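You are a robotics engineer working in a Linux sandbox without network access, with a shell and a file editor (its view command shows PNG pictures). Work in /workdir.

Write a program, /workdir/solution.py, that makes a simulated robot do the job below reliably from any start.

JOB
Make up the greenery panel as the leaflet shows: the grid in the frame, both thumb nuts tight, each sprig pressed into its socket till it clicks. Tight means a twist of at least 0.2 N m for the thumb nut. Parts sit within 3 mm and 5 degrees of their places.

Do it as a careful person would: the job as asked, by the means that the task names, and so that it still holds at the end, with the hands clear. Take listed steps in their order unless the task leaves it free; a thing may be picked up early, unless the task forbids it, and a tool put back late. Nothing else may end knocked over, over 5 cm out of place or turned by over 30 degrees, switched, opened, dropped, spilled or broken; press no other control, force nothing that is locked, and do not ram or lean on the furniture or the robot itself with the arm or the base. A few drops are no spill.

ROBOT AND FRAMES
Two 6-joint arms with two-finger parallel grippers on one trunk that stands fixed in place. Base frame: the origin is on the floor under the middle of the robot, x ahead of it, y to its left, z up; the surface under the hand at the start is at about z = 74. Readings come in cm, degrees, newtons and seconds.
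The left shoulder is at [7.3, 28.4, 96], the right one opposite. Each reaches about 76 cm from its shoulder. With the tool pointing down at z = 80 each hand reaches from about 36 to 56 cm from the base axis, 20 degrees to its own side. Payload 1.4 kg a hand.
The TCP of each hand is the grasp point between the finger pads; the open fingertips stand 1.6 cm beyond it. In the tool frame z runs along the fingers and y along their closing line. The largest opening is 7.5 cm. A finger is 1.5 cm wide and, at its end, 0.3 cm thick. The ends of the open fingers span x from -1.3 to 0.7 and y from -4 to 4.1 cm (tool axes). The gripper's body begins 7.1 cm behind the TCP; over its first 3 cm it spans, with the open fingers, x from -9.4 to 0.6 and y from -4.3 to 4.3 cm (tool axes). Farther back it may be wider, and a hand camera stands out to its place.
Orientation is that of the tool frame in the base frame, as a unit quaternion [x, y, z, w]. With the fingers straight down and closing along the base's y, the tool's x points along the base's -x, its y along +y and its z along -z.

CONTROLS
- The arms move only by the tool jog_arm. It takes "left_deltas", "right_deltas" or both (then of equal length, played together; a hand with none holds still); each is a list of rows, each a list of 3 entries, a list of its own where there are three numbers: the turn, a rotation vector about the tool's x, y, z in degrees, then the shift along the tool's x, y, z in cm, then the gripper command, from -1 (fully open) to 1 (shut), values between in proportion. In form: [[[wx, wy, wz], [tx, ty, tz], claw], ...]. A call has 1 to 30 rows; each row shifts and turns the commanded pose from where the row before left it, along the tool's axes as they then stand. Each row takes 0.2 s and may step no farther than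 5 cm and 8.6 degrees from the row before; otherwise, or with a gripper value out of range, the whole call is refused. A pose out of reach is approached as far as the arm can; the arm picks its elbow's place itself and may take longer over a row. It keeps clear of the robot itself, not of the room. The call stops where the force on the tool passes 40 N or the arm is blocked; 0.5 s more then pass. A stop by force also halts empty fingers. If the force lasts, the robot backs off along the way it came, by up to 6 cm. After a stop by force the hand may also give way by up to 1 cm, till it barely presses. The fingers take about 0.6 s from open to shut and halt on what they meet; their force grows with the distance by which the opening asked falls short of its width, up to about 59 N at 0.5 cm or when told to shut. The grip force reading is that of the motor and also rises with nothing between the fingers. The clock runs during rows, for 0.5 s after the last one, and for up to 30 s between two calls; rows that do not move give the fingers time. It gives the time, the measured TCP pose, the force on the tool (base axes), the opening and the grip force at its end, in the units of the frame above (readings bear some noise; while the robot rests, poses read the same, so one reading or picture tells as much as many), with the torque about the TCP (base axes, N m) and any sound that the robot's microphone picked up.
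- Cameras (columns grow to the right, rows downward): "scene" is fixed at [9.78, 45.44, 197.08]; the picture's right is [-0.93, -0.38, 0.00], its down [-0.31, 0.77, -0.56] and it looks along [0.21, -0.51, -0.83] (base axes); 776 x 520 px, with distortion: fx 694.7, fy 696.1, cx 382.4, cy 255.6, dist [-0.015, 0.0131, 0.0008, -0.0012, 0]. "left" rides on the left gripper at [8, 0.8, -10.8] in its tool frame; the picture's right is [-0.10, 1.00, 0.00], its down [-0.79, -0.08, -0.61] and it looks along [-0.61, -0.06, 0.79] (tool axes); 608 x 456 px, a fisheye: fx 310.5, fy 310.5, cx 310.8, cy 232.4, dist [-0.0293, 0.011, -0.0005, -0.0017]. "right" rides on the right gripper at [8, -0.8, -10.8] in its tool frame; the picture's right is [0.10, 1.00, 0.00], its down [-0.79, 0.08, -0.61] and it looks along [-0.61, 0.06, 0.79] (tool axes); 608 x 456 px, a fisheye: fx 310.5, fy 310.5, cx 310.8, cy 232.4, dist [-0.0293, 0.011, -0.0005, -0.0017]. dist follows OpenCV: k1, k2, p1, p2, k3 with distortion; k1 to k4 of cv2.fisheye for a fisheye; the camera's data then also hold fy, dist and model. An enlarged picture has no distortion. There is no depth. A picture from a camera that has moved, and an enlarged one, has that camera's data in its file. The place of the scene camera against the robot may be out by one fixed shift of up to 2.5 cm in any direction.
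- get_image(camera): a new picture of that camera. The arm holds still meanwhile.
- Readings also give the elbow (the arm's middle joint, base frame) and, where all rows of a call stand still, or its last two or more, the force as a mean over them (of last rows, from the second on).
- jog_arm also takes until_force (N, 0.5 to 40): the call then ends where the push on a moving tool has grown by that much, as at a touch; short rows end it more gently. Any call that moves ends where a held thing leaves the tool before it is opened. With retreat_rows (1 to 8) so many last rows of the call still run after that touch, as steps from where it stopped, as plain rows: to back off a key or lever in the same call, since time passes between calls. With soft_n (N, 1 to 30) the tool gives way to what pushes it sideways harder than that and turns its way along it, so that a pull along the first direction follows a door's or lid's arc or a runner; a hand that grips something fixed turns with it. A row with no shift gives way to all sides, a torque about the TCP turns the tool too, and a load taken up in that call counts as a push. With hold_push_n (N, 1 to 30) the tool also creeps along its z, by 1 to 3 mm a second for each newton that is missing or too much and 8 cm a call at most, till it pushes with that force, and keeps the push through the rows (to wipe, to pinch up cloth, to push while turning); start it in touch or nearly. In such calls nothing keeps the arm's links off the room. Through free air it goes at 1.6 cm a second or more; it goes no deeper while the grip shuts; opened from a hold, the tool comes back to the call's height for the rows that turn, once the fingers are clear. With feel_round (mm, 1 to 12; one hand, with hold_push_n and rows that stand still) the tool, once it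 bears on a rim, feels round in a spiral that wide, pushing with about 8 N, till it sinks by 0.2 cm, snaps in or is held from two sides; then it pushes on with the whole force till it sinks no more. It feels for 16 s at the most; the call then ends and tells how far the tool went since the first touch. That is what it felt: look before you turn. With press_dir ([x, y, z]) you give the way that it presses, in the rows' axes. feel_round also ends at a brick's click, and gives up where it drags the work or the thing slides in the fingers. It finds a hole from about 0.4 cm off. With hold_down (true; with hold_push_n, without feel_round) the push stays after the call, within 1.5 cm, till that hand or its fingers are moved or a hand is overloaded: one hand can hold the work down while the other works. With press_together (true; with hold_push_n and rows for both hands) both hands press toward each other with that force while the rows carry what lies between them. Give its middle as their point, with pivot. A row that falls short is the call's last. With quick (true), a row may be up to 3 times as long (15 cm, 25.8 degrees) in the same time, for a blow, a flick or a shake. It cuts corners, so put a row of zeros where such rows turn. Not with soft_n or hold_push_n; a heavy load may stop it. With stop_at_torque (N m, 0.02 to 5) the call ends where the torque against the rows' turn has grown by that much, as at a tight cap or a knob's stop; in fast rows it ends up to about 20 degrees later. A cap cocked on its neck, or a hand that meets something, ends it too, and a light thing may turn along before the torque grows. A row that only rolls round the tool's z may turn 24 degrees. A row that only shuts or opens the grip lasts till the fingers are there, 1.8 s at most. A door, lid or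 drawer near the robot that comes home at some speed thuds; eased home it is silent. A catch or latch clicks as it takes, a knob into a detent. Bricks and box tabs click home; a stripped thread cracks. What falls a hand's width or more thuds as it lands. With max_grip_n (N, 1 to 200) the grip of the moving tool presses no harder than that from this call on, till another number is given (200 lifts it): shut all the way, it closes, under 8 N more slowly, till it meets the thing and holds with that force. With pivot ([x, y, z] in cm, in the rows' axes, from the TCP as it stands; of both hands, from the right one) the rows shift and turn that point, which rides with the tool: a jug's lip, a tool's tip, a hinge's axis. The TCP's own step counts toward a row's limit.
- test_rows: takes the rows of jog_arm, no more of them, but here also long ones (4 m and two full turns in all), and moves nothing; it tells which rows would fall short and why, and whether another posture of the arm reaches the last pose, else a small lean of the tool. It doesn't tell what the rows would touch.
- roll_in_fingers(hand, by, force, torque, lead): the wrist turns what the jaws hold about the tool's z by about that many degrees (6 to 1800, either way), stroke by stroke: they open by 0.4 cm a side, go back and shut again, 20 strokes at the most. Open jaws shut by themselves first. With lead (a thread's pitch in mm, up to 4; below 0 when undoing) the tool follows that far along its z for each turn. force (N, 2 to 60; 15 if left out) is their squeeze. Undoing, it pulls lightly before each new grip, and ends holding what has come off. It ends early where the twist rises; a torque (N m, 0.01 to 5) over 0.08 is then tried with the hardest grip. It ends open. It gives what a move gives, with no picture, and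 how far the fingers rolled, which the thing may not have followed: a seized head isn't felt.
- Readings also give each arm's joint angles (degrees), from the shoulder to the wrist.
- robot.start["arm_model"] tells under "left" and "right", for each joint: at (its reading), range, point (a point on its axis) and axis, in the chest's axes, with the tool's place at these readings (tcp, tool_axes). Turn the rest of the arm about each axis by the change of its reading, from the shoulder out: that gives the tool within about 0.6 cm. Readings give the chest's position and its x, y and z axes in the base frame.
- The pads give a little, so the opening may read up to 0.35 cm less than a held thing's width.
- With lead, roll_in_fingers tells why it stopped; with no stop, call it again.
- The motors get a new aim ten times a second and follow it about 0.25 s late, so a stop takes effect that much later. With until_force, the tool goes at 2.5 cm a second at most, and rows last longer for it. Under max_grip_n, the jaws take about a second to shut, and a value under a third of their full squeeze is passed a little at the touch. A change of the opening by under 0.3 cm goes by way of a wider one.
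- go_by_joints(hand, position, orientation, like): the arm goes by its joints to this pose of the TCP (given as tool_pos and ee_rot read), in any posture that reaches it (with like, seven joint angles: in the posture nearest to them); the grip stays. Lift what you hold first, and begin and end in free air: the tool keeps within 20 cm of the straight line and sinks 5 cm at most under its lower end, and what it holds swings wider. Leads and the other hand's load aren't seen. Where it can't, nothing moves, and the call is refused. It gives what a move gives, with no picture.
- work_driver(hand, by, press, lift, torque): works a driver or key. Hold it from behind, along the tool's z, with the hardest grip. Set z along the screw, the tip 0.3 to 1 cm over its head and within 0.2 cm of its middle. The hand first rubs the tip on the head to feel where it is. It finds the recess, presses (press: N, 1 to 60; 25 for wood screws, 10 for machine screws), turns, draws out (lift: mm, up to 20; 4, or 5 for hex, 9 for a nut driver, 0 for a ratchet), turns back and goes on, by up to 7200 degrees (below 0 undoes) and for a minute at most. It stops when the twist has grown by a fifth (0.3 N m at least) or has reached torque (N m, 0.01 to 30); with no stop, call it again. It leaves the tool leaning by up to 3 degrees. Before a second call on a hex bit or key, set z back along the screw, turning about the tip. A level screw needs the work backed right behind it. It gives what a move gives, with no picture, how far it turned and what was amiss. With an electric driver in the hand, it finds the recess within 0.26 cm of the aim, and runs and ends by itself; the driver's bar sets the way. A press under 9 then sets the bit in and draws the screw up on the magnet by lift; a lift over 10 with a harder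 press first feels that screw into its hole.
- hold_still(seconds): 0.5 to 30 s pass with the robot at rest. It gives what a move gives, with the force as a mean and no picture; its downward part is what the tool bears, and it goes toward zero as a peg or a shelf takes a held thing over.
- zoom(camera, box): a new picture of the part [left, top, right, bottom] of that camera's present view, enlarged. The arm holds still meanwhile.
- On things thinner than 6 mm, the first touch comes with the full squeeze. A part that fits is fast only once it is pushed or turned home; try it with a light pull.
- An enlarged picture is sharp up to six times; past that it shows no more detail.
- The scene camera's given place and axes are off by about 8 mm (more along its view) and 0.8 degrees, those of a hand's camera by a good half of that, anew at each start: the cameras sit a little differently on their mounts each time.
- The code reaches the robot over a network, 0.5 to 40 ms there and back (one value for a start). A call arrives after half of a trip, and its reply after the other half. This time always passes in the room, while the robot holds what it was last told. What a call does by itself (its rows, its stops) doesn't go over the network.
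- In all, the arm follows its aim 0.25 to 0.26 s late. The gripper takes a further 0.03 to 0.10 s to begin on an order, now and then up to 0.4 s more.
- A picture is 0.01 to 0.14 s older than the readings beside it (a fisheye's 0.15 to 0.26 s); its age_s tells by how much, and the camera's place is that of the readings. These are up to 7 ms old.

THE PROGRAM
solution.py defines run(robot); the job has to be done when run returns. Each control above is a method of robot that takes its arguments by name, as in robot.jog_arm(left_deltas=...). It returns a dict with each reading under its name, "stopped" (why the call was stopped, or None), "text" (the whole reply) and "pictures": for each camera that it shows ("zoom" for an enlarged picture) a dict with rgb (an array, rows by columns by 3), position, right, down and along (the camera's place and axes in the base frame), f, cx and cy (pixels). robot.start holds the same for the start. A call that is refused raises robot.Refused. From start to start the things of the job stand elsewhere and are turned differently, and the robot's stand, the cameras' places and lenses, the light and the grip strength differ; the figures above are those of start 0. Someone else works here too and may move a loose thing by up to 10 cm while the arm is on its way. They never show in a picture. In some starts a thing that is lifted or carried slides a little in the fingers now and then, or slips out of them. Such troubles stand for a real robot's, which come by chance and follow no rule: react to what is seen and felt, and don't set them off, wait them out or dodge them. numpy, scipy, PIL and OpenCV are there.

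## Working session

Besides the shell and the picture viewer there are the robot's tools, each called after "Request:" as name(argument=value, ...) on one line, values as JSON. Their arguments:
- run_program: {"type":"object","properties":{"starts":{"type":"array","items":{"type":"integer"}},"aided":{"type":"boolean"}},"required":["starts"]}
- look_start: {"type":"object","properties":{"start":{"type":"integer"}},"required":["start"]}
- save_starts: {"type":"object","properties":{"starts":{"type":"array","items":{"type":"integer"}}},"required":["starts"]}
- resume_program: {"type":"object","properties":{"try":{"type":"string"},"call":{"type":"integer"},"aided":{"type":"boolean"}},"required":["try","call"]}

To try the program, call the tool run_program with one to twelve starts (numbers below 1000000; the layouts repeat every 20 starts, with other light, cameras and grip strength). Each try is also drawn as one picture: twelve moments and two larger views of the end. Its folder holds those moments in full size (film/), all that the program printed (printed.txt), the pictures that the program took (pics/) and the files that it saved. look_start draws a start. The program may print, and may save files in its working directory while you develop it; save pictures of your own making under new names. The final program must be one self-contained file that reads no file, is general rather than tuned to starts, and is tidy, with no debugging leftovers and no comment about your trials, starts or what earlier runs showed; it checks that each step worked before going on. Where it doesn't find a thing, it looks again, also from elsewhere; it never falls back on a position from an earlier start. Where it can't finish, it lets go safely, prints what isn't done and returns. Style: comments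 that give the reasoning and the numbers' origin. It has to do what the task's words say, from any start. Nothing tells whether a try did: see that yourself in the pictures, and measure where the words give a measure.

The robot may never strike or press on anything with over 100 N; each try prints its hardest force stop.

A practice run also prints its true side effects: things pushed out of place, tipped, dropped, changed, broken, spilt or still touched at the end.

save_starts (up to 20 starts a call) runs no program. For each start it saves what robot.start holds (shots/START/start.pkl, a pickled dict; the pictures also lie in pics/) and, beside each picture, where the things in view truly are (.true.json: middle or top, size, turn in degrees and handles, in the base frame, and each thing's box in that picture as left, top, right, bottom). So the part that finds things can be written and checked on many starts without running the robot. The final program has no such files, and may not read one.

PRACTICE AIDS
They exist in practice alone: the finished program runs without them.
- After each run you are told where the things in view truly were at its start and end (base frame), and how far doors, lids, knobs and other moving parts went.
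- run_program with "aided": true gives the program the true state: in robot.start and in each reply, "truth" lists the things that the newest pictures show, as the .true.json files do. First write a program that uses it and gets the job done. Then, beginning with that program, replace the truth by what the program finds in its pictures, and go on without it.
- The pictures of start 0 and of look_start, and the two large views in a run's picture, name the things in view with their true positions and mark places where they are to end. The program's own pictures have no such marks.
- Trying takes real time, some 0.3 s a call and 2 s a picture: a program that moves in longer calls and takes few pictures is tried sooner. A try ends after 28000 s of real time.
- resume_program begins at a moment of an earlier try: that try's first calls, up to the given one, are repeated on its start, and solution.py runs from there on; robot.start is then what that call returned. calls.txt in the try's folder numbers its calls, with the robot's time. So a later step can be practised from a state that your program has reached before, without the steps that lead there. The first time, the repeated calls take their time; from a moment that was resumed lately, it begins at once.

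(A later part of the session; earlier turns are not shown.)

```bash
cd /workdir && cat src/60_arm.py src/70_world.py
```

```text
# ---------------------------------------------------------------------------
# Self-calibration
# ---------------------------------------------------------------------------

class Panel:
    """The frame or the grid as it lies level in one place. Its sightings calibrate the arms."""

    def __init__(self, shape, T, z):
        self.shape, self.z = shape, z
        self.place = np.array([T[0, 3], T[1, 3], yaw_of(T)])

    @property
    def T(self):
        return flat_pose(*self.place, self.z)


class Calibration:
    """Finds the arms' errors and the panels' places that agree with all sightings."""

    def __init__(self, arms):
        self.sightings = {arm: [] for arm in arms}
        self.panels = []

    def add(self, pic, panel, fit):
        if panel not in self.panels:
            self.panels.append(panel)
        # The arm's model itself is good to about 0.12 degrees and 0.05 cm.
        weight = np.linalg.inv(np.linalg.cholesky(fit.covariance + np.diag([0.12] * 3 + [0.05] * 3) ** 2))
        self.sightings[pic.arm].append((pic.q, inv(pic.T) @ fit.T, self.panels.index(panel), weight))

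    def solve(self):
        arms = [arm for arm, seen in self.sightings.items() if seen]
        data = [[np.array(column) for column in zip(*self.sightings[arm])] for arm in arms]
        count = len(arms) * len(ArmErrors.SPREAD)

        def split(y):
            return y[:count].reshape(len(arms), -1) * ArmErrors.SPREAD, y[count:].reshape(-1, 3)

        def misses(y):
            errors, places = split(y)
            panels = inv(np.array([flat_pose(*place, panel.z) for place, panel in zip(places, self.panels)]))
            parts = [y[:count]]
            for arm, x, (q, in_camera, index, weight) in zip(arms, errors, data):
                off = panels[index] @ arm.errors.tool(q, x) @ arm.errors.mount(x) @ in_camera
                miss = np.einsum("nij,nj->ni", weight, np.hstack([rotvec(off[:, :3, :3]), off[:, :3, 3]]))
                parts.append((miss / (1 + (norm(miss)[:, None] / 5) ** 2) ** 0.4).ravel())   # a wrong one fades out
            return np.concatenate(parts)

        start = [arm.errors.values / ArmErrors.SPREAD for arm in arms] + [panel.place for panel in self.panels]
        errors, places = split(least_squares(misses, np.concatenate(start), ftol=1e-3, max_nfev=25).x)
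        for arm, x in zip(arms, errors):
            arm.errors.values = x
        for panel, place in zip(self.panels, places):
            panel.place = place


# ---------------------------------------------------------------------------
# Moving an arm
# ---------------------------------------------------------------------------

FULL_GAP = 7.5


class Arm:
    """One arm with its camera. Poses given to it and read from T are true ones, not readings."""

    def __init__(self, robot, hand):
        self.robot, self.hand = robot, hand
        self.errors = ArmErrors(hand)
        self.lens = Picture(robot.start["pictures"][hand], None)
        self.tint = table_colour(self.lens.rgb)
        self.claw = -1.0
        self.clicked = False       # whether a catch was heard to snap since the hand last took a thing
        self.read(robot.start)

    def read(self, reply):
        self.reply = reply
        self.reading = pose(Rotation.from_quat(self.value("ee_rot")).as_matrix(), self.value("tool_pos"))
        self.q = inverse(self.hand, self.reading)     # finer than the rounded joint angles
        self.gap = self.value("finger_gap")
        self.clicked |= any(line.startswith("heard") and "snap" in line for line in reply["text"].splitlines())
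        return reply

    def value(self, name):
        return self.reply[f"{self.hand}_{name}"]

    @property
    def T(self):
        return self.errors.tool(self.q)

    def jog(self, steps, **options):
        """Play (turn, shift) rows, 30 to a call, until they end or a call is stopped or falls short."""
        rows = [[list(map(float, turn)), list(map(float, move)), self.claw] for turn, move in steps]
        for first in range(0, len(rows), 30):
            self.read(self.robot.jog_arm(**{f"{self.hand}_deltas": rows[first:first + 30]}, **options))
            if "left the tool" in (self.reply["stopped"] or ""):
                raise Trouble(f"what the {self.hand} hand held has slipped out")
            if self.reply["stopped"] or "out of reach" in self.reply["text"]:
                break
        return self.reply

    def follow(self, path, stride=3.0, turn=8.0, **options):
        """Go through the poses in straight pieces, at most stride cm and turn degrees a row."""
        steps, here = [], self.reading
        for there in self.errors.reading(np.array(path)):
            way, spin = there[:3, 3] - here[:3, 3], rotvec(here[:3, :3].T @ there[:3, :3])
            n = int(max(norm(way) / stride, norm(spin) / turn)) + 1
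            steps += [(spin / n, way / n @ here[:3, :3] @ rot(spin * i / n)) for i in range(n)]
            here = there
        return self.jog(steps, **options)

    def move(self, T, stride=1.5, **options):
        return self.follow([T], stride, **options)

    def move_by(self, way, stride=1.5, **options):
        n = int(norm(way) / stride) + 1
        return self.jog([(ZERO, np.divide(way, n) @ self.T[:3, :3])] * n, **options)

    def settle(self, T, within=0.1, degrees=0.7):
        """Go to T; small corrections take out the 1 to 2 mm that friction leaves. False if something is in the way."""
        for _ in range(5):
            off = inv(self.T) @ T
            spin = rotvec(off[:3, :3])
            touching = norm(self.value("wrist_force")) > 14
            if norm((T - self.T)[:3, 3] * [1, 1, 0.5]) < within and norm(spin) < degrees or touching and self.is_at(T):
                break
            if norm(off[:3, 3]) > 0.4 or norm(spin) > 2:
                self.move(T, 0.7)
            else:
                self.jog([(0.7 * spin, 0.7 * off[:3, 3])])
            if self.reply["stopped"] or not self.is_at(T):
                log('BLOCKED', (self.T - T)[:3, 3], self.value('wrist_force'))
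                return False
        return True

    def lower(self, T, force):
        """Go straight down to the height of T or till it pushes with force; gives the height still left."""
        for _ in range(2):         # a brush that is over at once stops a call as well
            left = self.T[2, 3] - T[2, 3]
            if left > 0.05 and not self.move_by(-left * UP, 0.2, until_force=force)["stopped"]:
                break
        return self.T[2, 3] - T[2, 3]

    def feel_round(self, millimetres):
        """Press lightly downward and seek the way in."""
        self.jog([(ZERO, ZERO)] * 2, hold_push_n=4, feel_round=millimetres, press_dir=(-self.T[2, :3]).tolist())

    def feel_down(self, T):
        """Lower toward T, feeling round if it bears too early; gives the height still left."""
        if self.lower(T, 5) > 0.6:
            self.feel_round(3)
        return self.T[2, 3] - T[2, 3]

    def ease_down(self, T, force):
        """Sink toward T in short steps, till it is there, pushes with force or clicks.

        A step into something adds up to 5 N, and at rest friction shows as up to 3 N. The hand
        gives way to what pushes it sideways harder than that. The wrist bends by some degrees
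        under the push, which each step turns back: a sprig that leans does not click. All this
        takes the command centimetres from the hand, so the rows that lead back are given.
        """
        unloaded, way_back = np.clip(self.value("wrist_force")[2], -3, 3), []
        for _ in range(22):
            off, push = (T - self.T)[:3, 3], np.array(self.value("wrist_force"))
            if off[2] > -0.05 or self.clicked or way_back and push[2] - unloaded > force:
                break
            way = [*(0.6 * off + 0.02 * (push - np.clip(push, -3, 3)))[:2], -0.16]
            step = np.array([0.6 * rotvec((inv(self.T) @ T)[:3, :3]), way @ self.T[:3, :3]])
            self.jog([step])
            way_back.insert(0, -step)
        return way_back

    def pause(self, rows=1):
        """Stand still; a hand camera's picture is up to 0.26 s old."""
        return self.jog([(ZERO, ZERO)] * rows)

    def set_gap(self, gap):
        self.claw = float(np.clip(1 - 2 * gap / FULL_GAP, -1, 1))
        for _ in range(3):
            if abs(self.gap - gap) > 0.15:
                self.pause()

    def shut(self, force):
        self.claw = 1.0
        return self.jog([(ZERO, ZERO)] * 2, max_grip_n=force)

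    def look(self):
        return Picture(self.robot.get_image(camera=self.hand)["pictures"][self.hand], self.tint, self)

    def zoom(self, point, radius):
        """An enlarged picture of the room within radius of a point."""
        centre = apply(inv(self.T @ self.errors.mount()), point)
        uv = self.lens.pixels(centre + radius * np.array([[1, 0, 0], [-1, 0, 0], [0, 1, 0], [0, -1, 0]]))
        box = np.clip([uv.min(0), uv.max(0)], [[0, 0], [8, 8]], [self.lens.size - 8, self.lens.size])
        return Picture(self.robot.zoom(camera=self.hand, box=box.ravel().tolist())["pictures"]["zoom"], self.tint, self)

    def station(self, azimuth, radius, z, heading=0.0, lean=0.0):
        """A tool pose given round the shoulder; heading counts from the arm's own direction."""
        return pose(hand_axes(azimuth + heading, lean),
                    shoulder(self.hand) * [1, 1, 0] + [radius * cosd(azimuth), radius * sind(azimuth), z])

    def sweep(self, start, end):
        """Poses from start to end, about a row apart, with all joints turning and the height changing evenly."""
        ends, count = inverse(self.hand, self.errors.reading(np.array([start, end]))), 20
        for _ in range(2):
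            path = self.errors.tool(np.linspace(*ends, count))
            path[:, 2, 3] = np.linspace(start[2, 3], end[2, 3], count)
            steps = inv(path[:-1]) @ path[1:]
            count = int(count * max(*norm(steps[:, :3, 3]) / 3.8, *norm(rotvec(steps[:, :3, :3])) / 8)) + 2
        outward = unit((path[:, :3, 3] - shoulder(self.hand)) * [1, 1, 0])
        for _ in range(4):
            path[:, :3, 3] += outward * np.maximum(1.5 - self.body_clearance(self.errors.reading(path)), 0)[:, None]
        return path

    def body_clearance(self, readings):
        """How far the camera is from where the robot stops it: 11 cm from the arm's foot and 2 cm from the plate."""
        camera = (readings @ [9.0, 0, -12.8, 1])[..., :3]
        off_plate = camera - np.clip(camera, [*PLATE_LOW, 0], [*PLATE_HIGH, PLATE_TOP])
        return np.minimum(norm((camera - shoulder(self.hand))[..., :2]) - 11, norm(off_plate) - 2)

    def margin(self, poses):
        """The joints' least distance from their stops, in the poses and a little above them; 0 or less if barred."""
        readings = self.errors.reading(poses)
        margin = np.minimum(*(joint_margin(inverse(self.hand, raised(readings, z))) for z in (0, 3.5)))
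        return margin * (self.body_clearance(readings) > 1.5)

    def is_at(self, T):
        off = inv(self.T) @ T
        return norm(off[:3, 3]) < 1.2 and norm(rotvec(off[:3, :3])) < 4

    def reachable(self, poses):
        """The poses, drawn in toward the shoulder and tilted as far as the joints' ranges demand."""
        inward = unit((shoulder(self.hand) - poses[:, :3, 3]) * [1, 1, 0])
        for _ in range(40):
            q = inverse(self.hand, self.errors.reading(poses))
            too_far = q[:, 2:3] < JOINT_LOW[2]
            if not too_far.any():
                break
            poses = shift(0.4 * too_far * inward) @ poses
        return self.errors.tool(np.clip(q, JOINT_LOW, JOINT_HIGH))

    def shy(self):
        """Back away upward and toward the middle of the arm's reach: nothing stands there."""
        offset = (self.T[:3, 3] - shoulder(self.hand)) * [1, 1, 0]
        self.move_by(np.clip(32 - norm(offset), -4, 4) * unit(offset) + 3 * UP, 1.0)


# ---------------------------------------------------------------------------
# Finding the loose parts, and what stands in the hands' way
# ---------------------------------------------------------------------------

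WORK_LOW, WORK_HIGH = (10, -85), (85, 70)      # corners of the part of the table that is searched
LIKELY, CERTAIN = 0.55, 0.75                   # values of head_scores


class Thing:
    """A nut or a sprig. centre is the middle of its head; axis points from its foot to there."""

    def __init__(self, kind, centre):
        self.kind, self.centre, self.axis = kind, np.asarray(centre, float), UP
        self.fitted = False

    @property
    def T(self):
        return pose(swing(UP, self.axis), self.centre)

    def balls(self):
        """Middles and radii of balls that hold it: the head, and the foot unless that is under it."""
        foot = [(self.centre - (self.kind.height - 0.7) * self.axis, 0.8)] if self.axis[2] < 0.9 else []
        return [(self.centre, self.kind.radius)] + foot


def circle(count, radius):
    angles = np.arange(count) * 360 / count
    return radius * np.column_stack([cosd(angles), sind(angles)])


def head_scores(pics, kind, points):
    """How well a head of this kind at each point agrees with the pictures (1 at best).

    A head is a disc of its colour and size with no more of that colour round it. A corner of
    something large in the same colour reaches about 0.6.
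    """
    total, weights = np.zeros(len(points)), np.zeros(len(points))
    disc = np.vstack([circle(4, 0.35), circle(12, 0.75)]) * (kind.radius - 0.1)
    halo = circle(14, kind.radius + 0.7)
    for pic in pics:
        T = pic.T
        uv, distance = pic.project(points), norm(points - T[:3, 3])
        steepness = (T[2, 3] - points[:, 2]) / distance
        k = np.flatnonzero(pic.sees(uv) & (steepness > 0.35))
        inner, outer = (uv[k, None] + ring * (pic.focal[0] / distance[k, None, None]) for ring in (disc, halo))
        own = pic.mask(kind.colour)
        # A green stem or another sprig in front of the head tells nothing either way.
        known = 1 - np.max([pic.mask(name) for name in ("yellow", "boxwood") if name != kind.colour], 0)
        filled = sample(own, inner).mean(1) / np.maximum(sample(known, inner).mean(1), 0.5)
        weight = sample(pic.clear, outer).mean(1) ** 4 * steepness[k] ** 2
        total[k] += weight * (np.minimum(filled, 1) - sample(own, outer).mean(1))
        weights[k] += weight
    return total / (weights + 0.02)


def find_heads(pics, kind, low=WORK_LOW, high=WORK_HIGH):
    """(score, place) of everything that looks like a head of this kind, the best first."""
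    xs, ys = (np.arange(a, b, 0.5) for a, b in zip(low, high))
    # A toppled sprig's head is lower. A nut may lie in the frame or on its rim, though that is less likely.
    levels = np.array([0, FRAME_FLOOR, FRAME_RIM] if kind == NUT else [0, -1.3])
    points = lattice(xs, ys, TABLE + kind.height + levels)
    scores = head_scores(pics, kind, points).reshape(len(xs), len(ys), -1) - 0.04 * np.maximum(levels, 0)
    peaks = np.flatnonzero((scores == ndimage.maximum_filter(scores, 11)) & (scores > 0.4))
    return sorted(zip(scores.flat[peaks], points[peaks]), key=lambda found: -found[0])


DIRECTIONS = np.concatenate([np.insert(circle(int(90 * sind(tilt)) + 1, sind(tilt)), 2, cosd(tilt), 1)
                             for tilt in range(0, 181, 4)])


def stem_scores(pics, kind, centre):
    """How well a sprig's axis in each of DIRECTIONS agrees with the pictures.

    Each picture gives up to 0.5 where it shows the stem, down to -0.5 where it shows none,
    and 0 where the stem would be hidden.
    """
    total, along = np.zeros(len(DIRECTIONS)), np.linspace(0.15, STEM_LENGTH - 0.15, 5)[:, None] - SPRIG_HEIGHT
    spine = centre + along * DIRECTIONS[:, None]
    for pic in pics:
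        eye = pic.T[:3, 3] - centre
        across = np.cross(DIRECTIONS, eye)[:, None]
        green = [sample(pic.mask("stem"), pic.project(spine + d * unit(across))) for d in (-0.6, -0.12, 0.12, 0.6)]
        beyond = sample(pic.mask("stem"), pic.project(centre - (SPRIG_HEIGHT + 0.45) * DIRECTIONS[:, None]))
        own_eye = np.stack([norm(across), 0 * norm(across), DIRECTIONS[:, None] @ eye], -1)
        shown = Stem(kind).shows(along * UP, own_eye) & pic.sees(pic.project(spine))
        end_on = unit(own_eye)[..., 2] > cosd(40)     # then the collar lies behind it, as green as itself
        apart = np.where(end_on, 0.5, 1 - (green[0] + green[3] + beyond) / 2)
        total += np.mean(shown * np.minimum((green[1] + green[2]) / 2 - 0.5, apart / 2), 1)
    return total


def fit_stem(pics, kind, centre, scores):
    """The best of the fits that start from the most likely of DIRECTIONS, 12 degrees apart."""
    fits, untried = [], scores.copy()
    for _ in range(8):
        axis = DIRECTIONS[untried.argmax()]
        untried[DIRECTIONS @ axis > cosd(12)] = -np.inf
        fits.append(fit_near(pics, Stem(kind), pose(swing(UP, axis), centre), (8, 0), 0.12, 0.12, (0.5, 0.3, 0.2, 0.12)))
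    return max(fits, key=lambda fit: fit.count * fit.support + 30 * scores[DIRECTIONS @ fit.T[:3, 2] > cosd(7)].max())


class Room:
    """A height map of all that must not be touched, apart from the nuts and sprigs.

    A place is free where some picture shows the table behind it; above 2 cm, wood counts
    as free too, as the frame and the sprig holder are no higher. Other work is taken to be
    5.5 cm high. Pale things beyond the frame are leaflets on stands that slope at 60 degrees.
    """
    ORIGIN, CELL = np.array([-10.0, -95.0, TABLE]), 0.5
    SHAPE = (220, 350, 60)

    def __init__(self, pics, things, frame):
        cells = self.ORIGIN + self.CELL * lattice(range(self.SHAPE[0]), range(self.SHAPE[1]), [0])
        cells = cells.reshape(*self.SHAPE[:2], 3)
        height, solid, unseen = np.zeros(self.SHAPE[:2]), True, False
        for level, top in ((0.7, 2.0), (2.3, 3.8), (3.8, 5.5)):
            free, seen, pale = np.zeros((3,) + self.SHAPE[:2])
            for pic in pics:
                uv = pic.project(cells + level * UP)
                sees = sample(self.bare(pic, things), uv) > 0.99
                ground = pic.mask("table") + (level > FRAME_RIM) * pic.mask("wood")
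                free += sees * (sample(cv2.morphologyEx(ground, cv2.MORPH_CLOSE, np.ones((5, 5))), uv) > 0.7)
                pale += sees * sample(pic.mask("white"), uv)
                seen += sees
            solid &= ndimage.binary_opening((free <= 0.15 * seen) & (seen > 0), iterations=1)
            unseen |= seen == 0
            height[solid] = top
            if level < FRAME_RIM:
                table, paper = (ndimage.binary_opening(votes > 0.6 * seen, iterations=3) for votes in (free, pale))
        in_frame = apply(inv(frame), cells)
        away = frame[:3, 1] * np.sign(frame[:3, 1] @ frame[:3, 3])
        depth = (cells - frame[:3, 3]) @ away
        height[depth < np.percentile(depth[table], 0.5) + 0.7] = 0      # the floor before the table's edge
        for end in np.round(10 * frame[1::-1, :2].T).astype(int):       # a wall goes on behind a sprig
            line = cv2.line(np.zeros((21, 21), np.uint8), (10 - end).tolist(), (10 + end).tolist(), 1)
            closed = ndimage.grey_closing(height, footprint=line)
            height = np.where(unseen & (closed > FRAME_RIM), closed, height)
        beyond = (height > 0) & (depth > FRAME_OUTER[1] + 4)
        stand = ndimage.binary_fill_holes(ndimage.binary_propagation(paper & beyond, mask=beyond)).astype(np.float32)
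        slope = [sample(stand, self.index(cells - run * away)[..., 1::-1]) for run in np.arange(0, 16, self.CELL)]
        height = np.where(stand, np.cumprod(slope, 0).sum(0) * self.CELL * np.tan(np.radians(60)), height)
        height[np.all(np.abs(in_frame[..., :2]) < np.add(FRAME_OUTER, 0.2), -1)] = FRAME_RIM
        height[np.all(np.abs(in_frame[..., :2]) < FRAME_INNER, -1)] = 0
        height[np.all((cells[..., :2] > PLATE_LOW) & (cells[..., :2] < PLATE_HIGH), -1)] = PLATE_TOP - TABLE
        self.height, self.cells = height, cells
        self.elbow_room = ndimage.distance_transform_edt(ndimage.binary_closing(table, iterations=3)
                                                         & (height == 0)) * self.CELL
        filled = np.arange(self.SHAPE[2]) * self.CELL <= height[..., None] - 0.01
        self.distances = ((ndimage.distance_transform_edt(~filled) - ndimage.distance_transform_edt(filled))
                          * self.CELL - self.CELL / 2).astype(np.float32)
        self.skyline = (TABLE + ndimage.maximum_filter(height, 7)).astype(np.float32)

    @staticmethod
    def bare(pic, things):
        """Where the picture shows neither the hand nor one of the things."""
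        bare = pic.clear.copy()
        for thing in things:
            radius = (thing.kind.radius + 0.9) * pic.focal[0] / norm(thing.centre - pic.T[:3, 3])
            cv2.circle(bare, tuple(pic.project(thing.centre).astype(int).tolist()), int(radius) + 2, 0, -1)
        return bare

    def index(self, points):
        return (points - self.ORIGIN) / self.CELL

    def distance(self, points):
        return ndimage.map_coordinates(self.distances, np.moveaxis(self.index(points), -1, 0), order=1, mode="nearest")

    def top(self, points):
        """The greatest height within 1.5 cm of each point."""
        return sample(self.skyline, self.index(points)[..., 1::-1])


def hand_points(hand, gap):
    """Points on the hand's surface in the tool frame, and the room to be left round each."""
    rows = []
    for side in (1, -1):
        corners = finger_corners(side, gap)
        for a, b, count in ((0, 8, 9), (2, 4, 7), (4, 6, 4), (2, 8, 6)):
            rows += [(*p, 0.0) for face in (0, 1) for p in np.linspace(corners[a + face], corners[b + face], count)]
    rows += [(*p, 0.8) for p in lattice(np.linspace(-11.2, 0.6, 5), np.linspace(-4.6, 4.6, 4), [-6.6, -10.2])]
    rows += [(*p, 5.0) for p in lattice([-4.4], [0], [-16, -20, -24])]                   # the wrist's motors
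    rows += [(x, -0.8 * SIDE[hand], -12.8, r) for x, r in ((3, 1.0), (6, 1.0), (9, 2.4))]   # the camera on its rod
    return np.array(rows)[:, :3], np.array(rows)[:, 3]
```

```bash
cd /workdir && cat src/80_cell.py
```

```text
# ---------------------------------------------------------------------------
# The work cell: looking round, choosing grips and travelling
# ---------------------------------------------------------------------------

# Where the hands look from: azimuth, radius, height, heading and lean, for the right arm; the
# left one mirrors them. The far ones pass over the leaflets. The last is the place of rest.
LOOKOUTS = [(50, 22, 96, -20, 0), (45, 36, 104, 25, 25), (20, 36, 104, -30, 20), (0, 22, 96, 25, 0),
            (-15, 37, 104, 20, 28), (-40, 34, 104, -10, 15), (-35, 22, 96, -15, 0)]
HEADINGS = np.arange(-180.0, 180.0, 10.0)


class Cell:
    def __init__(self, robot):
        self.robot = robot
        self.arms = [Arm(robot, hand) for hand in SIDE]
        self.calibration = Calibration(self.arms)
        self.frame = self.grid = self.loose_grid = self.room = self.busy = None
        self.things, self.blocked, self.tours = [], [], 0

    # -- Looking round ------------------------------------------------------

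    def lookout(self, arm, azimuth, radius, z, heading, lean):
        return arm.station(SIDE[arm.hand] * azimuth, radius, z, SIDE[arm.hand] * heading, lean)

    def tour(self, arm):
        """A picture from each lookout. The hand is turned a little differently on each tour."""
        pics, self.tours = [], self.tours + 1
        for azimuth, radius, z, heading, lean in LOOKOUTS:
            goal = self.lookout(arm, azimuth, radius, z, heading + 20 * sind(50 * max(self.tours - 2, 0)), lean)
            arm.follow(arm.reachable(arm.sweep(arm.T, goal)), 4.5, 8.5)
            arm.pause()
            pics.append(arm.look())
        return pics

    def survey(self):
        """Look over the table, calibrate cameras and arms, and note where everything stands."""
        pics, self.calibration = [], Calibration(self.arms)
        for arm in sorted(self.arms, key=lambda arm: abs(arm.T[1, 3])):     # the one in the middle makes way
            own = self.tour(arm)
            arm.errors.mount_at_tips = find_mount(arm.hand, own)
            pics += own
        self.grid, self.frame = (self.find_panel(pics, shape) for shape in (Grid, Frame))
        self.calibration.solve()
        self.calibration = Calibration(self.arms)      # once more, now that the cameras are known better
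        for panel, pic in itertools.product((self.grid, self.frame), pics):
            self.sight(pic, panel)
        self.calibration.solve()
        self.things = [Thing(kind, place) for kind in (NUT, *PLANTING)
                       for score, place in find_heads(pics, kind)[:kind.count] if score > LIKELY]
        log_heads(pics)
        self.room, self.loose_grid = Room(pics, self.things, self.frame.T), self.grid.T

    def find_panel(self, pics, shape):
        fits = [(pic, fit_panel(pic, shape, match_from_above(pic, shape, TABLE))) for pic in pics]
        fits = [(pic, fit) for pic, fit in fits if fit]
        if not fits:
            raise Trouble(f"the {shape.__name__.lower()} is nowhere to be seen")
        panel = Panel(shape, max((fit for _, fit in fits), key=lambda fit: fit.count * fit.support).T, TABLE)
        for pic, fit in fits:
            if norm(fit.T[:3, 3] - panel.T[:3, 3]) < 6:
                self.sight(pic, panel, fit.T @ flat_pose(0, 0, 180 * (fit.T[:3, 0] @ panel.T[:3, 0] < 0), 0))
        return panel

    def sight(self, pic, panel, guess=None):
        guess = panel.T if guess is None else guess
        fit = fit_panel(pic, panel.shape, guess, (0.8, 0.5, 0.3, 0.2)) or fit_panel(pic, panel.shape, guess)
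        if fit:
            self.calibration.add(pic, panel, fit)
        return fit

    def calibrate(self, arm, panel, distance, leans):
        arm.set_gap(FULL_GAP)
        for pic in self.views(arm, panel.T[:3, 3], distance, 4, leans):
            fit = self.sight(pic, panel)
            log('study', fit and fit.support, fit and fit.x)
            if fit:
                self.calibration.solve()

    def views(self, arm, target, distance, count, leans=(-15, 0, 15, 30, 45)):
        """Pictures of a point from count sides, as different as the arm can manage."""
        R = hand_axes(*lattice(HEADINGS, leans).T)
        for away in distance * np.array([1, 1.25, 1.5]):     # from farther off, a far point has more sides in reach
            # The fingers hide the picture's lower half, so the point is put 18 degrees above its middle.
            poses = pose(R, target - R @ apply(arm.errors.mount(), away * np.array([0, -sind(18), cosd(18)])))
            cost = self.cost(arm, raised(poses, -2), FULL_GAP) + 5 * self.hidden(arm, poses, target)
            poses = poses[cost < min(cost.min() + 1, 10)]
            if len(poses) >= 6:
                break
        novelty = -norm((poses - arm.T)[:, :3, :3]).sum(1)
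        for taken in range(count if len(poses) else 0):
            T = poses[novelty.argmax()]
            novelty = np.minimum(norm((poses - T)[:, :3, :3]) @ [1, 0, 2], novelty if taken else np.inf)
            self.travel(arm, T)
            yield arm.look()

    def hidden(self, arm, poses, target):
        """For each pose, whether something stands between the hand's camera and the target."""
        line = np.linspace(poses[..., :3, :] @ arm.errors.mount()[:, 3], target, 20)[:-3]
        hidden = self.room.distance(line) < 0.3
        for thing in self.things:
            if norm(thing.centre - target) > 1:
                hidden |= norm(line - thing.centre) < thing.kind.radius + 0.8
        return hidden.any(0)

    def look_round(self):
        """New pictures of the whole table from both arms."""
        pics = []
        for arm in self.arms:
            arm.set_gap(FULL_GAP)
            self.travel(arm, self.lookout(arm, *LOOKOUTS[0]))
            pics += self.tour(arm)
        return pics

    # -- Choosing poses and travelling --------------------------------------

    def clearance(self, arm, poses, gap, ignore=None):
        """The least distance between the hand and anything else, for each pose."""
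        points, room = hand_points(arm.hand, gap)
        points = apply(poses, points)
        distance = np.minimum(self.room.distance(points), points[..., 2] - TABLE + 0.4)
        for thing in self.things:
            for centre, radius in thing.balls() if thing is not ignore else ():
                offset = points - centre
                offset[..., 2] = np.maximum(offset[..., 2], 0)     # the hand comes and goes from above
                distance = np.minimum(distance, norm(offset) - radius)
        return (distance - room).min(-1)

    def cost(self, arm, poses, gap, ignore=None):
        """0 for a pose that is easy to reach and well clear of all things; about 10 where it would touch."""
        margin = arm.margin(poses)
        cost, able = np.full(margin.shape, np.inf), margin > 0
        if able.any():
            lack = np.maximum(1.0 - self.clearance(arm, poses[able], gap, ignore), 0)
            cost[able] = 10 * lack ** 2 + 4 * np.maximum(1 - margin[able] / 15, 0) ** 2
        for T in self.blocked:     # these poses have failed before
            cost += 10 * np.maximum(1 - norm(norm((poses - T) * [1, 1, 1, 0.1])), 0)
        return cost

    def travel(self, arm, goal, load=None):
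        """Go to the goal, with the other arm out of the way; load holds points of what is carried."""
        if self.busy not in (None, arm):
            self.rest(self.busy)
        self.busy = arm
        for _ in range(2):         # an arm that only fell short may get there from a little farther in
            stopped = arm.follow(self.route(arm, goal, load), 4.0)["stopped"] or arm.pause()["stopped"]
            if not stopped and arm.is_at(goal):
                return
            log('SHORT', goal[:3, 3], arm.T[:3, 3], arm.q, inverse(arm.hand, goal))
            arm.shy()
            if stopped:
                break
        self.blocked.append(goal)
        raise Trouble(f"the {arm.hand} hand did not get to its place")

    def route(self, arm, goal, load):
        """Poses that lead up, 1.5 cm or more over all that stands on the way, and down to the goal."""
        start = arm.T
        path = np.concatenate([[start], arm.sweep(start, goal), [goal]])
        points, room = hand_points(arm.hand, arm.gap)
        for spread in (5, 1, 1, 1, 1):     # keeping within reach moves the hand over other things
            at = apply(path, points)
            lift = (np.maximum(self.skyline(at, room) - at[..., 2], -0.5 - self.room.distance(at)) + room).max(1)
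            if load is not None:
                at = apply(path, load)
                lift = np.maximum(lift, (self.skyline(at, 0.5) - at[..., 2]).max(1))
            path[:, 2, 3] = np.maximum(path[:, 2, 3], ndimage.maximum_filter1d(path[:, 2, 3] + lift + 1.5, spread))
            path = arm.reachable(path)
        rise, fall = (raised(T, min(3.0, above_it[2, 3] - T[2, 3])) for T, above_it in ((start, path[0]), (goal, path[-1])))
        log_path(self, arm, path)
        return [rise, *path, fall, goal]

    def skyline(self, points, room):
        """The height of whatever stands near each point."""
        tops = self.room.top(points)
        for thing in self.things:
            for centre, radius in thing.balls():
                tops = np.maximum(tops, (norm(points[..., :2] - centre[:2]) < radius + room + 2) * (centre[2] + radius))
        return np.maximum(tops, TABLE + STUD_TOP)

    def rest(self, arm):
        self.travel(arm, self.lookout(arm, *LOOKOUTS[-1]))
        self.busy = None
```

```bash
cd /workdir && cat src/85_handle.py
```

```text
# ---------------------------------------------------------------------------
# Handling nuts and sprigs
# ---------------------------------------------------------------------------

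# How each is handled: where its head's middle lies in the tool frame, the jaws' opening before
# the grip, how far the hand hovers from it, the tilts at which it may be left on the table, and
# the hand's leans for fitting it. Only from 20 degrees on does the camera see a sprig's stem.
Manner = namedtuple("Manner", "hold opening hover rests leans best_lean")
NUT_MANNER = Manner(np.array([0.05, 0, 0.85]), 3.6, 2.5, (0, 20, 90, 110), range(-36, 50, 12), 12)
SPRIG_MANNER = Manner(np.array([-0.3, 0, 0.3]), 5.6, 4.5, (SPRIG_REST, 66, 90, 100, 136), range(20, 70, 8), 28)
SQUEEZE = 40                       # N; neither part is harmed, and a ball turns less in a firm grip
REGRIP = 7                         # the cost of laying a thing down and taking it again

# A way to take a thing; grip is the hand's pose in the thing's frame.
Plan = namedtuple("Plan", "cost arm thing grip")


def manner(kind):
    return NUT_MANNER if kind == NUT else SPRIG_MANNER


def grips(kind, leans, sides):
    """Hand poses round a thing in its own frame, a row of all headings for each lean and sideways tilt."""
    lean, side, heading = lattice(leans, [0] if kind == NUT else sides, HEADINGS).T.reshape(3, -1, len(HEADINGS))
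    R = about(2, heading) @ about(0, side) @ hand_axes(0, lean)
    return pose(R, -R @ manner(kind).hold)


def lean_of(poses):
    return atan2d(-poses[..., 2, 0], -poses[..., 2, 2])


def awkwardness(kind, poses):
    """A cost for hand poses on an upright thing that stray from the best lean or tilt sideways."""
    return np.abs(lean_of(poses) - manner(kind).best_lean) / 16 + 5 * np.abs(poses[..., 2, 1])


def backed(T, distance):
    """Tool poses drawn back as steeply upward as the fingers can slide past what lies between them."""
    return shift(distance * unit(UP - T[..., 2:3, 1] * T[..., :3, 1])) @ T


def resting_height(kind, tilt):
    """How high the head's middle is when a thing at this tilt touches the table."""
    if kind == NUT:
        head, foot_radius = 0.6 * abs(cosd(tilt)) + kind.radius * sind(tilt), NECK_RADIUS
    else:
        head, foot_radius = WHITE.radius, STEM_RADIUS
    return max(head, kind.height * cosd(tilt) + foot_radius * sind(tilt))


def least_tilt(kind, grips):
    """How nearly upright a thing in these grips can be laid down. At the table the hand can lean from -26 to 50."""
    rests, lean = np.array([*manner(kind).rests, 180]), lean_of(grips)
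    return rests[np.searchsorted(rests, np.abs(lean - np.clip(lean, -26, 50)))] - rests[0]


class Handler(Cell):
    held = in_hand = None          # the nut or sprig in the busy hand, and its pose in the tool frame
    lost = None                    # one that has just left the fingers

    # -- Finding ------------------------------------------------------------

    def recognise(self, pics, thing, within, least=LIKELY):
        """Put a thing where the pictures show one of its kind that no other accounts for."""
        others = [other.centre for other in self.things if other is not thing]
        found = [(score - 0.02 * min(norm(place - thing.centre), 8), place)
                 for score, place in find_heads(pics, thing.kind, np.maximum(thing.centre[:2] - within, WORK_LOW),
                                                np.minimum(thing.centre[:2] + within, WORK_HIGH))
                 if score > least and all(norm(place - other) > 2.8 for other in others)]
        if found:
            thing.centre = max(found, key=lambda candidate: candidate[0])[1]
        return bool(found)

    def search(self, thing):
        if not self.recognise(self.look_round(), thing, np.inf):
            self.things.remove(thing)
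            raise Trouble(f"a {thing.kind.name} is nowhere to be seen")

    def locate(self, arm, thing):
        """Measure a loose thing's place and axis in close views; False if it was elsewhere."""
        expected = thing.centre
        arm.set_gap(FULL_GAP)
        views = ((pic, arm.zoom(expected, 6)) for pic in self.views(arm, expected, 19, 4, (0, 15, 30, 45)))
        first = list(itertools.islice(views, 2))
        pics, zooms = [view[0] for view in first], [view[1] for view in first]
        if not self.recognise(pics, thing, 13):
            self.search(thing)
            return False
        for other in self.things:      # someone may have moved a neighbour, by up to 10 cm
            if not other.fitted and 0 < norm(other.centre - thing.centre) < 16:
                if head_scores(pics, other.kind, other.centre[None])[0] < 0.2:
                    self.recognise(pics, other, 11, CERTAIN)
        if norm((thing.centre - expected)[:2]) > 2.2:
            log('MOVED', expected, thing.centre)
            if thing.kind != NUT:
                self.halt(arm, thing)
            return False
        measure = self.measure_nut if thing.kind == NUT else partial(self.measure_sprig, thing.kind)
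        fit = measure(zooms, thing.centre)
        if fit.T[2, 2] < cosd(10) or fit.support < 0.6:     # a fallen or unclear one has to be seen from more sides
            fit = measure(zooms + [view[1] for view in views], fit.T[:3, 3])
        thing.centre, thing.axis = fit.T[:3, 3], UP if fit.T[2, 2] > cosd(10) else fit.T[:3, 2]
        if thing.kind != NUT and thing.centre[2] < TABLE + 2.7 and abs(thing.axis[2] - cosd(SPRIG_REST)) < 0.15:
            thing.axis = sind(SPRIG_REST) * unit(thing.axis * [1, 1, 0]) + cosd(SPRIG_REST) * UP
        log('located', thing.kind.name, thing.centre, thing.axis, fit.support)
        return fit.support > 0.35

    def halt(self, arm, thing):
        """Watch a sprig that has moved. If it is rolling, stop it between the fingers: by itself it hardly slows."""
        G = grips(thing.kind, (10, 28, 46), [0]).reshape(-1, 4, 4)
        speed = ZERO
        for _ in range(6):
            poses = shift(thing.centre + 4 * speed) @ G       # about 4 s pass till the fingers can close there
            cost = self.cost(arm, raised(poses, 6), FULL_GAP, thing) + norm(norm((G - arm.T)[:, :3, :3]))
            cost += np.minimum(self.cost(arm, poses, FULL_GAP, thing), 4)
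            if cost.min() > 10:
                return
            self.travel(arm, raised(poses[cost.argmin()], 6))
            sightings = [self.spot(arm, thing), self.spot(arm, thing)]
            if None in sightings:
                return
            (before, then), (place, now) = sightings
            speed = (place - before) / (now - then)
            log('speed', speed, place)
            if norm(speed) < 0.12:
                return
            T = shift(place + 2 * speed) @ G[cost.argmin()]
            if norm((T - arm.T)[:2, 3]) < 4 and self.cost(arm, T[None], FULL_GAP, thing)[0] < 6:
                arm.follow([raised(T, 4), T])
                arm.shut(SQUEEZE)
                log('HALTED', arm.gap)
                thing.centre, speed = apply(arm.T, SPRIG_MANNER.hold), ZERO
                self.set_free(arm, thing.kind)

    def spot(self, arm, thing):
        """Where a sprig is if it lies on the table, and the time; None if the camera does not show it."""
        arm.pause(3)
        pic = arm.look()
        if not self.recognise([pic], thing, 9):
            return None
        guess = shift(pic.on_plane(pic.project(thing.centre), TABLE + WHITE.radius))
        return fit_near([pic], Head(thing.kind), guess, (0, 0), 1, 0, (0.9, 0.6, 0.5)).T[:3, 3], arm.reply["time_s"]

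    @staticmethod
    def measure_nut(zooms, centre):
        axes = [UP, -UP, *(about(2, HEADINGS[::3]) @ [1, 0, 0])]
        return max((fit_near(zooms, Nut, pose(swing(UP, axis), centre), (10, 0), 1, 1, (1.0, 0.6, 0.3, 0.2))
                    for axis in axes), key=lambda fit: fit.support + 0.1 * fit.T[2, 2])

    @staticmethod
    def measure_sprig(kind, zooms, centre):
        head = fit_near(zooms, Head(kind), shift(centre), (0, 0), 1, 1, (1.2, 0.8, 0.6))
        centre = head.T[:3, 3]
        scores = stem_scores(zooms, kind, centre) + 0.05 * DIRECTIONS[:, 2]
        log('stem', scores[0], scores.max(), DIRECTIONS[scores.argmax()])
        scores[0] = max(scores[0], 0) + 0.35      # most stand upright, and the holder hides the stem
        scores[centre[2] - kind.height * DIRECTIONS[:, 2] < TABLE - 0.8] = -np.inf
        axis = DIRECTIONS[scores.argmax()]
        if axis[2] > cosd(10):
            return head
        head = fit_near(zooms, Head(kind), pose(swing(UP, axis), centre), (0, 0), 1, 1, (0.8, 0.6))
        stem = fit_stem(zooms, kind, head.T[:3, 3], scores)
        log('stem fit', stem.count, stem.support, stem.T[:3, 2], stem.x[3:])
        return stem if stem.support > 0.4 and stem.count > 30 else head

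    # -- Choosing a grip ----------------------------------------------------

    def grip_cost(self, arm, poses, thing):
        """The cost of hand poses on a thing, with the way to and from them."""
        how = manner(thing.kind)
        return np.maximum(*(self.cost(arm, backed(poses, d), how.opening, thing) for d in (0, how.hover / 2)))

    def fitting_cost(self, arm, poses, thing, foot):
        """The cost of hand poses that hold a thing with its foot on a stud or socket."""
        sunk, leans = raised(poses, 0 if thing.kind == NUT else -STEM_LENGTH), manner(thing.kind).leans
        beyond = np.abs(lean_of(poses) - np.clip(lean_of(poses), leans[0] - 4, leans[-1] + 4))
        return self.grip_cost(arm, sunk, thing) + 6 * self.hidden(arm, poses, foot) + awkwardness(thing.kind, poses) + beyond

    def plan(self, thing, foot):
        """The best way to take a thing whose foot is to go to a point.

        Where no grip suits both ends, one is chosen from which it can be laid down more handily.
        """
        how, goal, plans = manner(thing.kind), shift(foot + thing.kind.height * UP), []
        G = grips(thing.kind, how.leans, np.arange(-45, 50, 15))
        for arm in self.arms:
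            cost = self.grip_cost(arm, thing.T @ G, thing) + self.hidden(arm, thing.T @ G, thing.centre)
            able = np.isfinite(cost.min(1))
            if able.any():
                cost[able] += self.fitting_cost(arm, goal @ G[able], thing, foot).min(1)[:, None]
                plans.append(Plan(cost.min(), arm, thing, G.reshape(-1, 4, 4)[cost.argmin()]))
        G = grips(thing.kind, np.arange(-150, 210, 12), (-30, -15, 0, 15, 30))
        for arm in self.arms if all(plan.cost > REGRIP for plan in plans) else ():
            cost = (self.grip_cost(arm, thing.T @ G, thing) + awkwardness(thing.kind, G) / 4
                    + least_tilt(thing.kind, G) / 25 + REGRIP)
            plans.append(Plan(cost.min(), arm, thing, G.reshape(-1, 4, 4)[cost.argmin()]))
        return min(plans, key=lambda plan: (plan.cost + (plan.arm is not self.busy),
                                            norm(thing.centre - shoulder(plan.arm.hand))))

    # -- Taking, carrying and laying down -----------------------------------

    def fetch(self, kind, foot):
        """End with a thing of this kind in a hand that can bring its foot to the point."""
        loose = [thing for thing in self.things if thing.kind == kind and not thing.fitted]
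        if self.lost in loose:     # it may be rolling away
            loose, self.lost = [self.lost], None
        if not loose:
            loose = [Thing(kind, foot)]
            self.things += loose
            self.search(*loose)
        plan = min((self.plan(thing, foot) for thing in loose), key=lambda plan: plan.cost)
        for _ in range(5):
            self.pick_up(plan, foot)
            if self.is_mated(foot) or self.fitting_pose(foot)[0] < 12:
                return
            self.lay_down()
            plan = self.plan(plan.thing, foot)
        raise Trouble(f"no good grip on a {kind.name} was found")

    def pick_up(self, plan, foot):
        thing = plan.thing
        for _ in range(8):
            arm = plan.arm
            self.study(arm)
            found = self.locate(arm, thing)
            plan = self.plan(thing, foot)
            log('plan', plan.cost, plan.arm.hand, -plan.grip[2, :3])
            if found and np.isinf(plan.cost):
                raise Trouble(f"a {thing.kind.name} is out of reach")
            neighbour = found and self.in_the_way(plan)
            if neighbour:
                log('ASIDE', neighbour.kind.name, neighbour.centre)
                self.pick_up(self.plan(neighbour, foot), foot)
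                self.lay_down()
            elif found and plan.arm is arm and self.take(plan):
                if not self.is_mated(foot):     # one that has fallen into its place would lift the panel
                    arm.move_by(3 * UP, 0.7)
                    self.inspect()
                return
        raise Trouble(f"a {thing.kind.name} could not be gripped")

    def in_the_way(self, plan):
        """A standing sprig that the hand or a lower thing would brush: toppled, it may roll off the table."""
        thing = plan.thing
        hand = apply(thing.T @ plan.grip, hand_points(plan.arm.hand, manner(thing.kind).opening)[0])
        for other in self.things:
            if not other.fitted and other.kind != NUT and other.centre[2] > max(thing.centre[2] + 0.8, TABLE + 3):
                gaps = [norm(centre - other.centre) - radius - 0.4 for centre, radius in thing.balls()]
                if min(*gaps, norm(hand - other.centre).min()) < other.kind.radius + 0.3:
                    return other
        return None

    def take(self, plan):
        """Grip a thing; False if it is no longer where it was seen."""
        arm, thing, how = plan.arm, plan.thing, manner(plan.thing.kind)
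        shape, reaches = (Nut, (0.6, 0.3, 0.2)) if thing.kind == NUT else (Head(thing.kind), (0.9, 0.6, 0.5))
        arm.set_gap(how.opening)
        self.travel(arm, backed(thing.T @ plan.grip, how.hover))
        for hovering in (True, False):     # a look from just above it, and one when it is between the fingers
            fit = fit_near([arm.zoom(thing.centre, 4.5)], shape, thing.T, (0, 0), 0.25, 0.15, reaches)
            log('take', fit.support, fit.x[3:])
            if fit.support > 0.35:
                thing.centre = fit.T[:3, 3]
            elif hovering:         # if only its background hides it, it will show from another side
                self.blocked.append(thing.T @ plan.grip)
                return False
            T = thing.T @ plan.grip
            T = raised(T, max(0, TABLE + 0.2 - apply(T, hand_points(arm.hand, how.opening)[0])[:, 2].min()))
            if not arm.settle(T):
                self.blocked.append(T)
                arm.move(backed(T, how.hover))
                return False
        arm.clicked = False
        arm.shut(SQUEEZE)
        log('gap', arm.gap, apply(inv(arm.T), thing.centre))
        if arm.gap < 1.3 * thing.kind.radius:
            self.release(arm, how)
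            return False
        self.things.remove(thing)
        self.held, self.in_hand = thing, inv(arm.T) @ thing.T
        self.in_hand[1, 3] = 0     # the jaws centre it
        return True

    def release(self, arm, how):
        """Open the jaws and draw the hand back; what it held is noted where it is left."""
        if self.held:
            T = arm.T @ self.in_hand
            self.held.centre, self.held.axis = T[:3, 3], T[:3, 2]
            self.things.append(self.held)
            self.held = None
        arm.set_gap(how.opening)
        arm.move(backed(arm.T, how.hover))

    def check_grip(self):
        if self.busy.gap < 1.3 * self.held.kind.radius:
            raise Trouble(f"a {self.held.kind.name} slipped out of the fingers")

    def inspect(self):
        """Measure how the held thing lies in the hand, as it may have slid; gives the picture."""
        self.check_grip()
        arm, kind, T = self.busy, self.held.kind, self.busy.T
        pic = arm.zoom(apply(T @ self.in_hand, -1.4 * UP), kind.radius + 2.3)

        def fit_in_hand(shape, spread, reaches, turn=0):
            H = pose(about(1, turn) @ self.in_hand[:3, :3], self.in_hand[:3, 3])
            fit = Fit([pic], shape, lambda x: T @ pose(rot(x[:3]) @ H[:3, :3], H[:3, 3] + x[3:]), spread, reaches)
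            log(' inhand', fit.count, fit.support, fit.x)
            return fit

        if kind == NUT:
            fit = fit_in_hand(Nut, [1, 6, 0, 0.2, 0.1, 0.2], (0.6, 0.3, 0.2, 0.12))
            others = (fit_in_hand(Nut, [1, 12, 0, 0.4, 0.1, 0.4], (1.2, 0.6, 0.3, 0.2, 0.12), turn)
                      for turn in range(-45, 50, 15))
        else:
            head = fit_in_hand(Head(kind), [0, 0, 0, 0.3, 0.01, 0.3], (0.9, 0.6, 0.5))
            if head.support > 0.3:
                self.in_hand = inv(T) @ head.T
            # The leaves leave the head's middle in doubt by 0.1 cm, which must not be taken for a tilt.
            fit = fit_in_hand(Stem(kind), [4, 2, 4, 0.12, 0.06, 0.12], (0.5, 0.4, 0.25, 0.15, 0.1))
            centre = apply(T, self.in_hand[:3, 3])
            others = (fit_stem([pic], kind, centre, stem_scores([pic], kind, centre) + 0.1 * DIRECTIONS @ axis)
                      for axis in [fit.T[:3, 2]])
        if fit.support < (0.7 if kind == NUT else 0.55):      # it is not as it seemed: look for it all round
            other = max(others, key=lambda other: other.support)
            log(' OTHER', other.count, other.support, angle_between(other.T[:3, 2], fit.T[:3, 2]))
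            if other.support > fit.support + 0.1 and other.count > fit.count:
                fit = other
        if fit.support > 0.4 and fit.count >= 12:
            self.in_hand = inv(T) @ fit.T
        return pic

    def upright(self, R, foot):
        """The hand pose nearest to the axes R that stands the held thing upright on a point."""
        R = swing(R @ self.in_hand[:3, 2], UP) @ R
        return pose(R, foot - R @ apply(self.in_hand, -self.held.kind.height * UP))

    def fitting_pose(self, foot):
        """The cheapest hand pose that stands the held thing on a stud or socket, after its cost."""
        poses = pose(about(2, HEADINGS), foot) @ self.upright(self.busy.T[:3, :3], ZERO)
        cost = self.fitting_cost(self.busy, poses, self.held, foot) - self.busy.margin(poses) / 50
        return cost.min(), poses[cost.argmin()]

    def carry(self, goal):
        kind = self.held.kind
        self.travel(self.busy, goal, apply(self.in_hand, [-kind.height * UP, *kind.radius * DIRECTIONS[::100]]))
        self.check_grip()

    def held_foot(self):
        return apply(self.busy.T @ self.in_hand, -self.held.kind.height * UP)

    def is_mated(self, target):
        """Whether the held thing stands on a stud or in a socket; beside one, its foot is 0.9 cm or more off."""
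        offset = self.held_foot() - target
        return norm(offset[:2]) < 0.55 and offset[2] < 0 and (self.busy.T @ self.in_hand)[2, 2] > cosd(15)

    def mate(self, target, find, depth):
        """Bring the held thing's foot onto a stud or into a socket, till it has sunk by depth.

        That needs it within 0.2 cm, so find(picture, target) measures the target in the same
        picture as the thing. Gives the target as last measured.
        """
        arm = self.busy
        if self.is_mated(target):
            return target
        self.carry(raised(self.fitting_pose(target)[1], 0.9))
        for _ in range(5):
            target = find(self.inspect(), target)
            T = self.upright(arm.T[:3, :3], target)
            sight = unit(target - (T @ arm.errors.mount())[:3, 3])
            T = shift(-0.06 * unit(sight * [1, 1, 0])) @ T      # as it lands it skids away from the camera
            arm.settle(raised(T, 0.55))
            arm.ease_down(raised(T, -0.9), 7)
            log(' sunk', (arm.T - T)[:3, 3], arm.value('wrist_force'))
            height = arm.T[2, 3] - T[2, 3]
            if height > -depth:
                arm.feel_round(2)
                log(' felt', (arm.T - T)[:3, 3], arm.value('wrist_force'))
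            self.check_grip()
            if T[2, 3] - arm.T[2, 3] > depth or arm.clicked:
                return target
            # If it met the rim early, its foot is farther from the camera than it seemed. 0.1 cm is the hand's give.
            self.in_hand[:3, 3] += np.clip((height + 0.1) / -sight[2], -0.4, 0.4) * sight @ T[:3, :3]
            log(' RIM', height)
            arm.move_by(1.2 * UP)
            arm.pause()
        raise Trouble(f"the {self.held.kind.name} does not go into place")

    def free_spots(self, arm):
        """Places on the table with room all round that are handy for the arm, 4 cm or more apart."""
        spots, space = self.room.cells[::4, ::4].reshape(-1, 3), self.room.elbow_room[::4, ::4].ravel()
        for other in self.things:
            space = np.minimum(space, norm(spots[:, :2] - other.centre[:2]) - other.kind.radius)
        merit = (np.minimum(space, 8) - np.maximum(np.abs(norm((spots - shoulder(arm.hand))[:, :2]) - 38) - 8, 0) / 3
                 - norm(spots - self.grid.T[:3, 3]) / 30)
        for _ in range(5):
            best = merit.argmax()
            yield spots[best], space[best]
            merit[norm(spots - spots[best]) < 3.9] = -np.inf

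    def lay_down(self):
        """Lay the held thing on a free part of the table, so that it is easy to take again.

        A sprig that rests on its stem can only roll round the tip, within 6.5 cm of that.
        """
        arm, thing, how = self.busy, self.held, manner(self.held.kind)
        on_panel = raised(self.grid.T, STUD_TOP + thing.kind.height) @ grips(thing.kind, [28], [0])
        handicaps = {taker: min(self.cost(taker, on_panel, how.opening).min(), 3) for taker in self.arms}
        turns, options = about(2, HEADINGS[::2]), []
        for (spot, space), tilt in itertools.product(self.free_spots(arm), how.rests):
            overhang = thing.kind.height * sind(tilt) if tilt < 90 else 0
            lying = pose(turns, spot) @ pose(about(1, tilt), [overhang, 0, resting_height(thing.kind, tilt)])
            poses = lying[:, None] @ pose(turns, ZERO) @ inv(self.in_hand)
            next_grips = lying @ grips(thing.kind, [tilt - 26], [0])[0, len(HEADINGS) // 2]
            again = np.min([self.grip_cost(taker, next_grips, thing) + more for taker, more in handicaps.items()], 0)
            cost = (self.grip_cost(arm, poses, thing) + tilt / 6 + 3 * np.abs(poses[..., 2, 1])
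                    + np.minimum(again, 8)[:, None] + 2 * max(7 - space, 0))
            options.append((cost.min(), poses.reshape(-1, 4, 4)[cost.argmin()]))
        cost, T = min(options, key=lambda option: option[0])
        log('lay', cost, (T @ self.in_hand)[:3, 3], (T @ self.in_hand)[:3, 2])
        if np.isinf(cost):
            raise Trouble(f"there is no place to lay the {thing.kind.name} down")
        self.carry(raised(T, 0.8))
        arm.ease_down(raised(T, -0.7), 4)
        self.set_free(arm, thing.kind)

    def set_free(self, arm, kind):
        """Let go of a thing on the table; the barely opened fingers first stop any rolling."""
        for play in (0.6, 2.6):
            arm.set_gap(2 * kind.radius + play)
        self.release(arm, manner(kind)._replace(opening=arm.gap))
```

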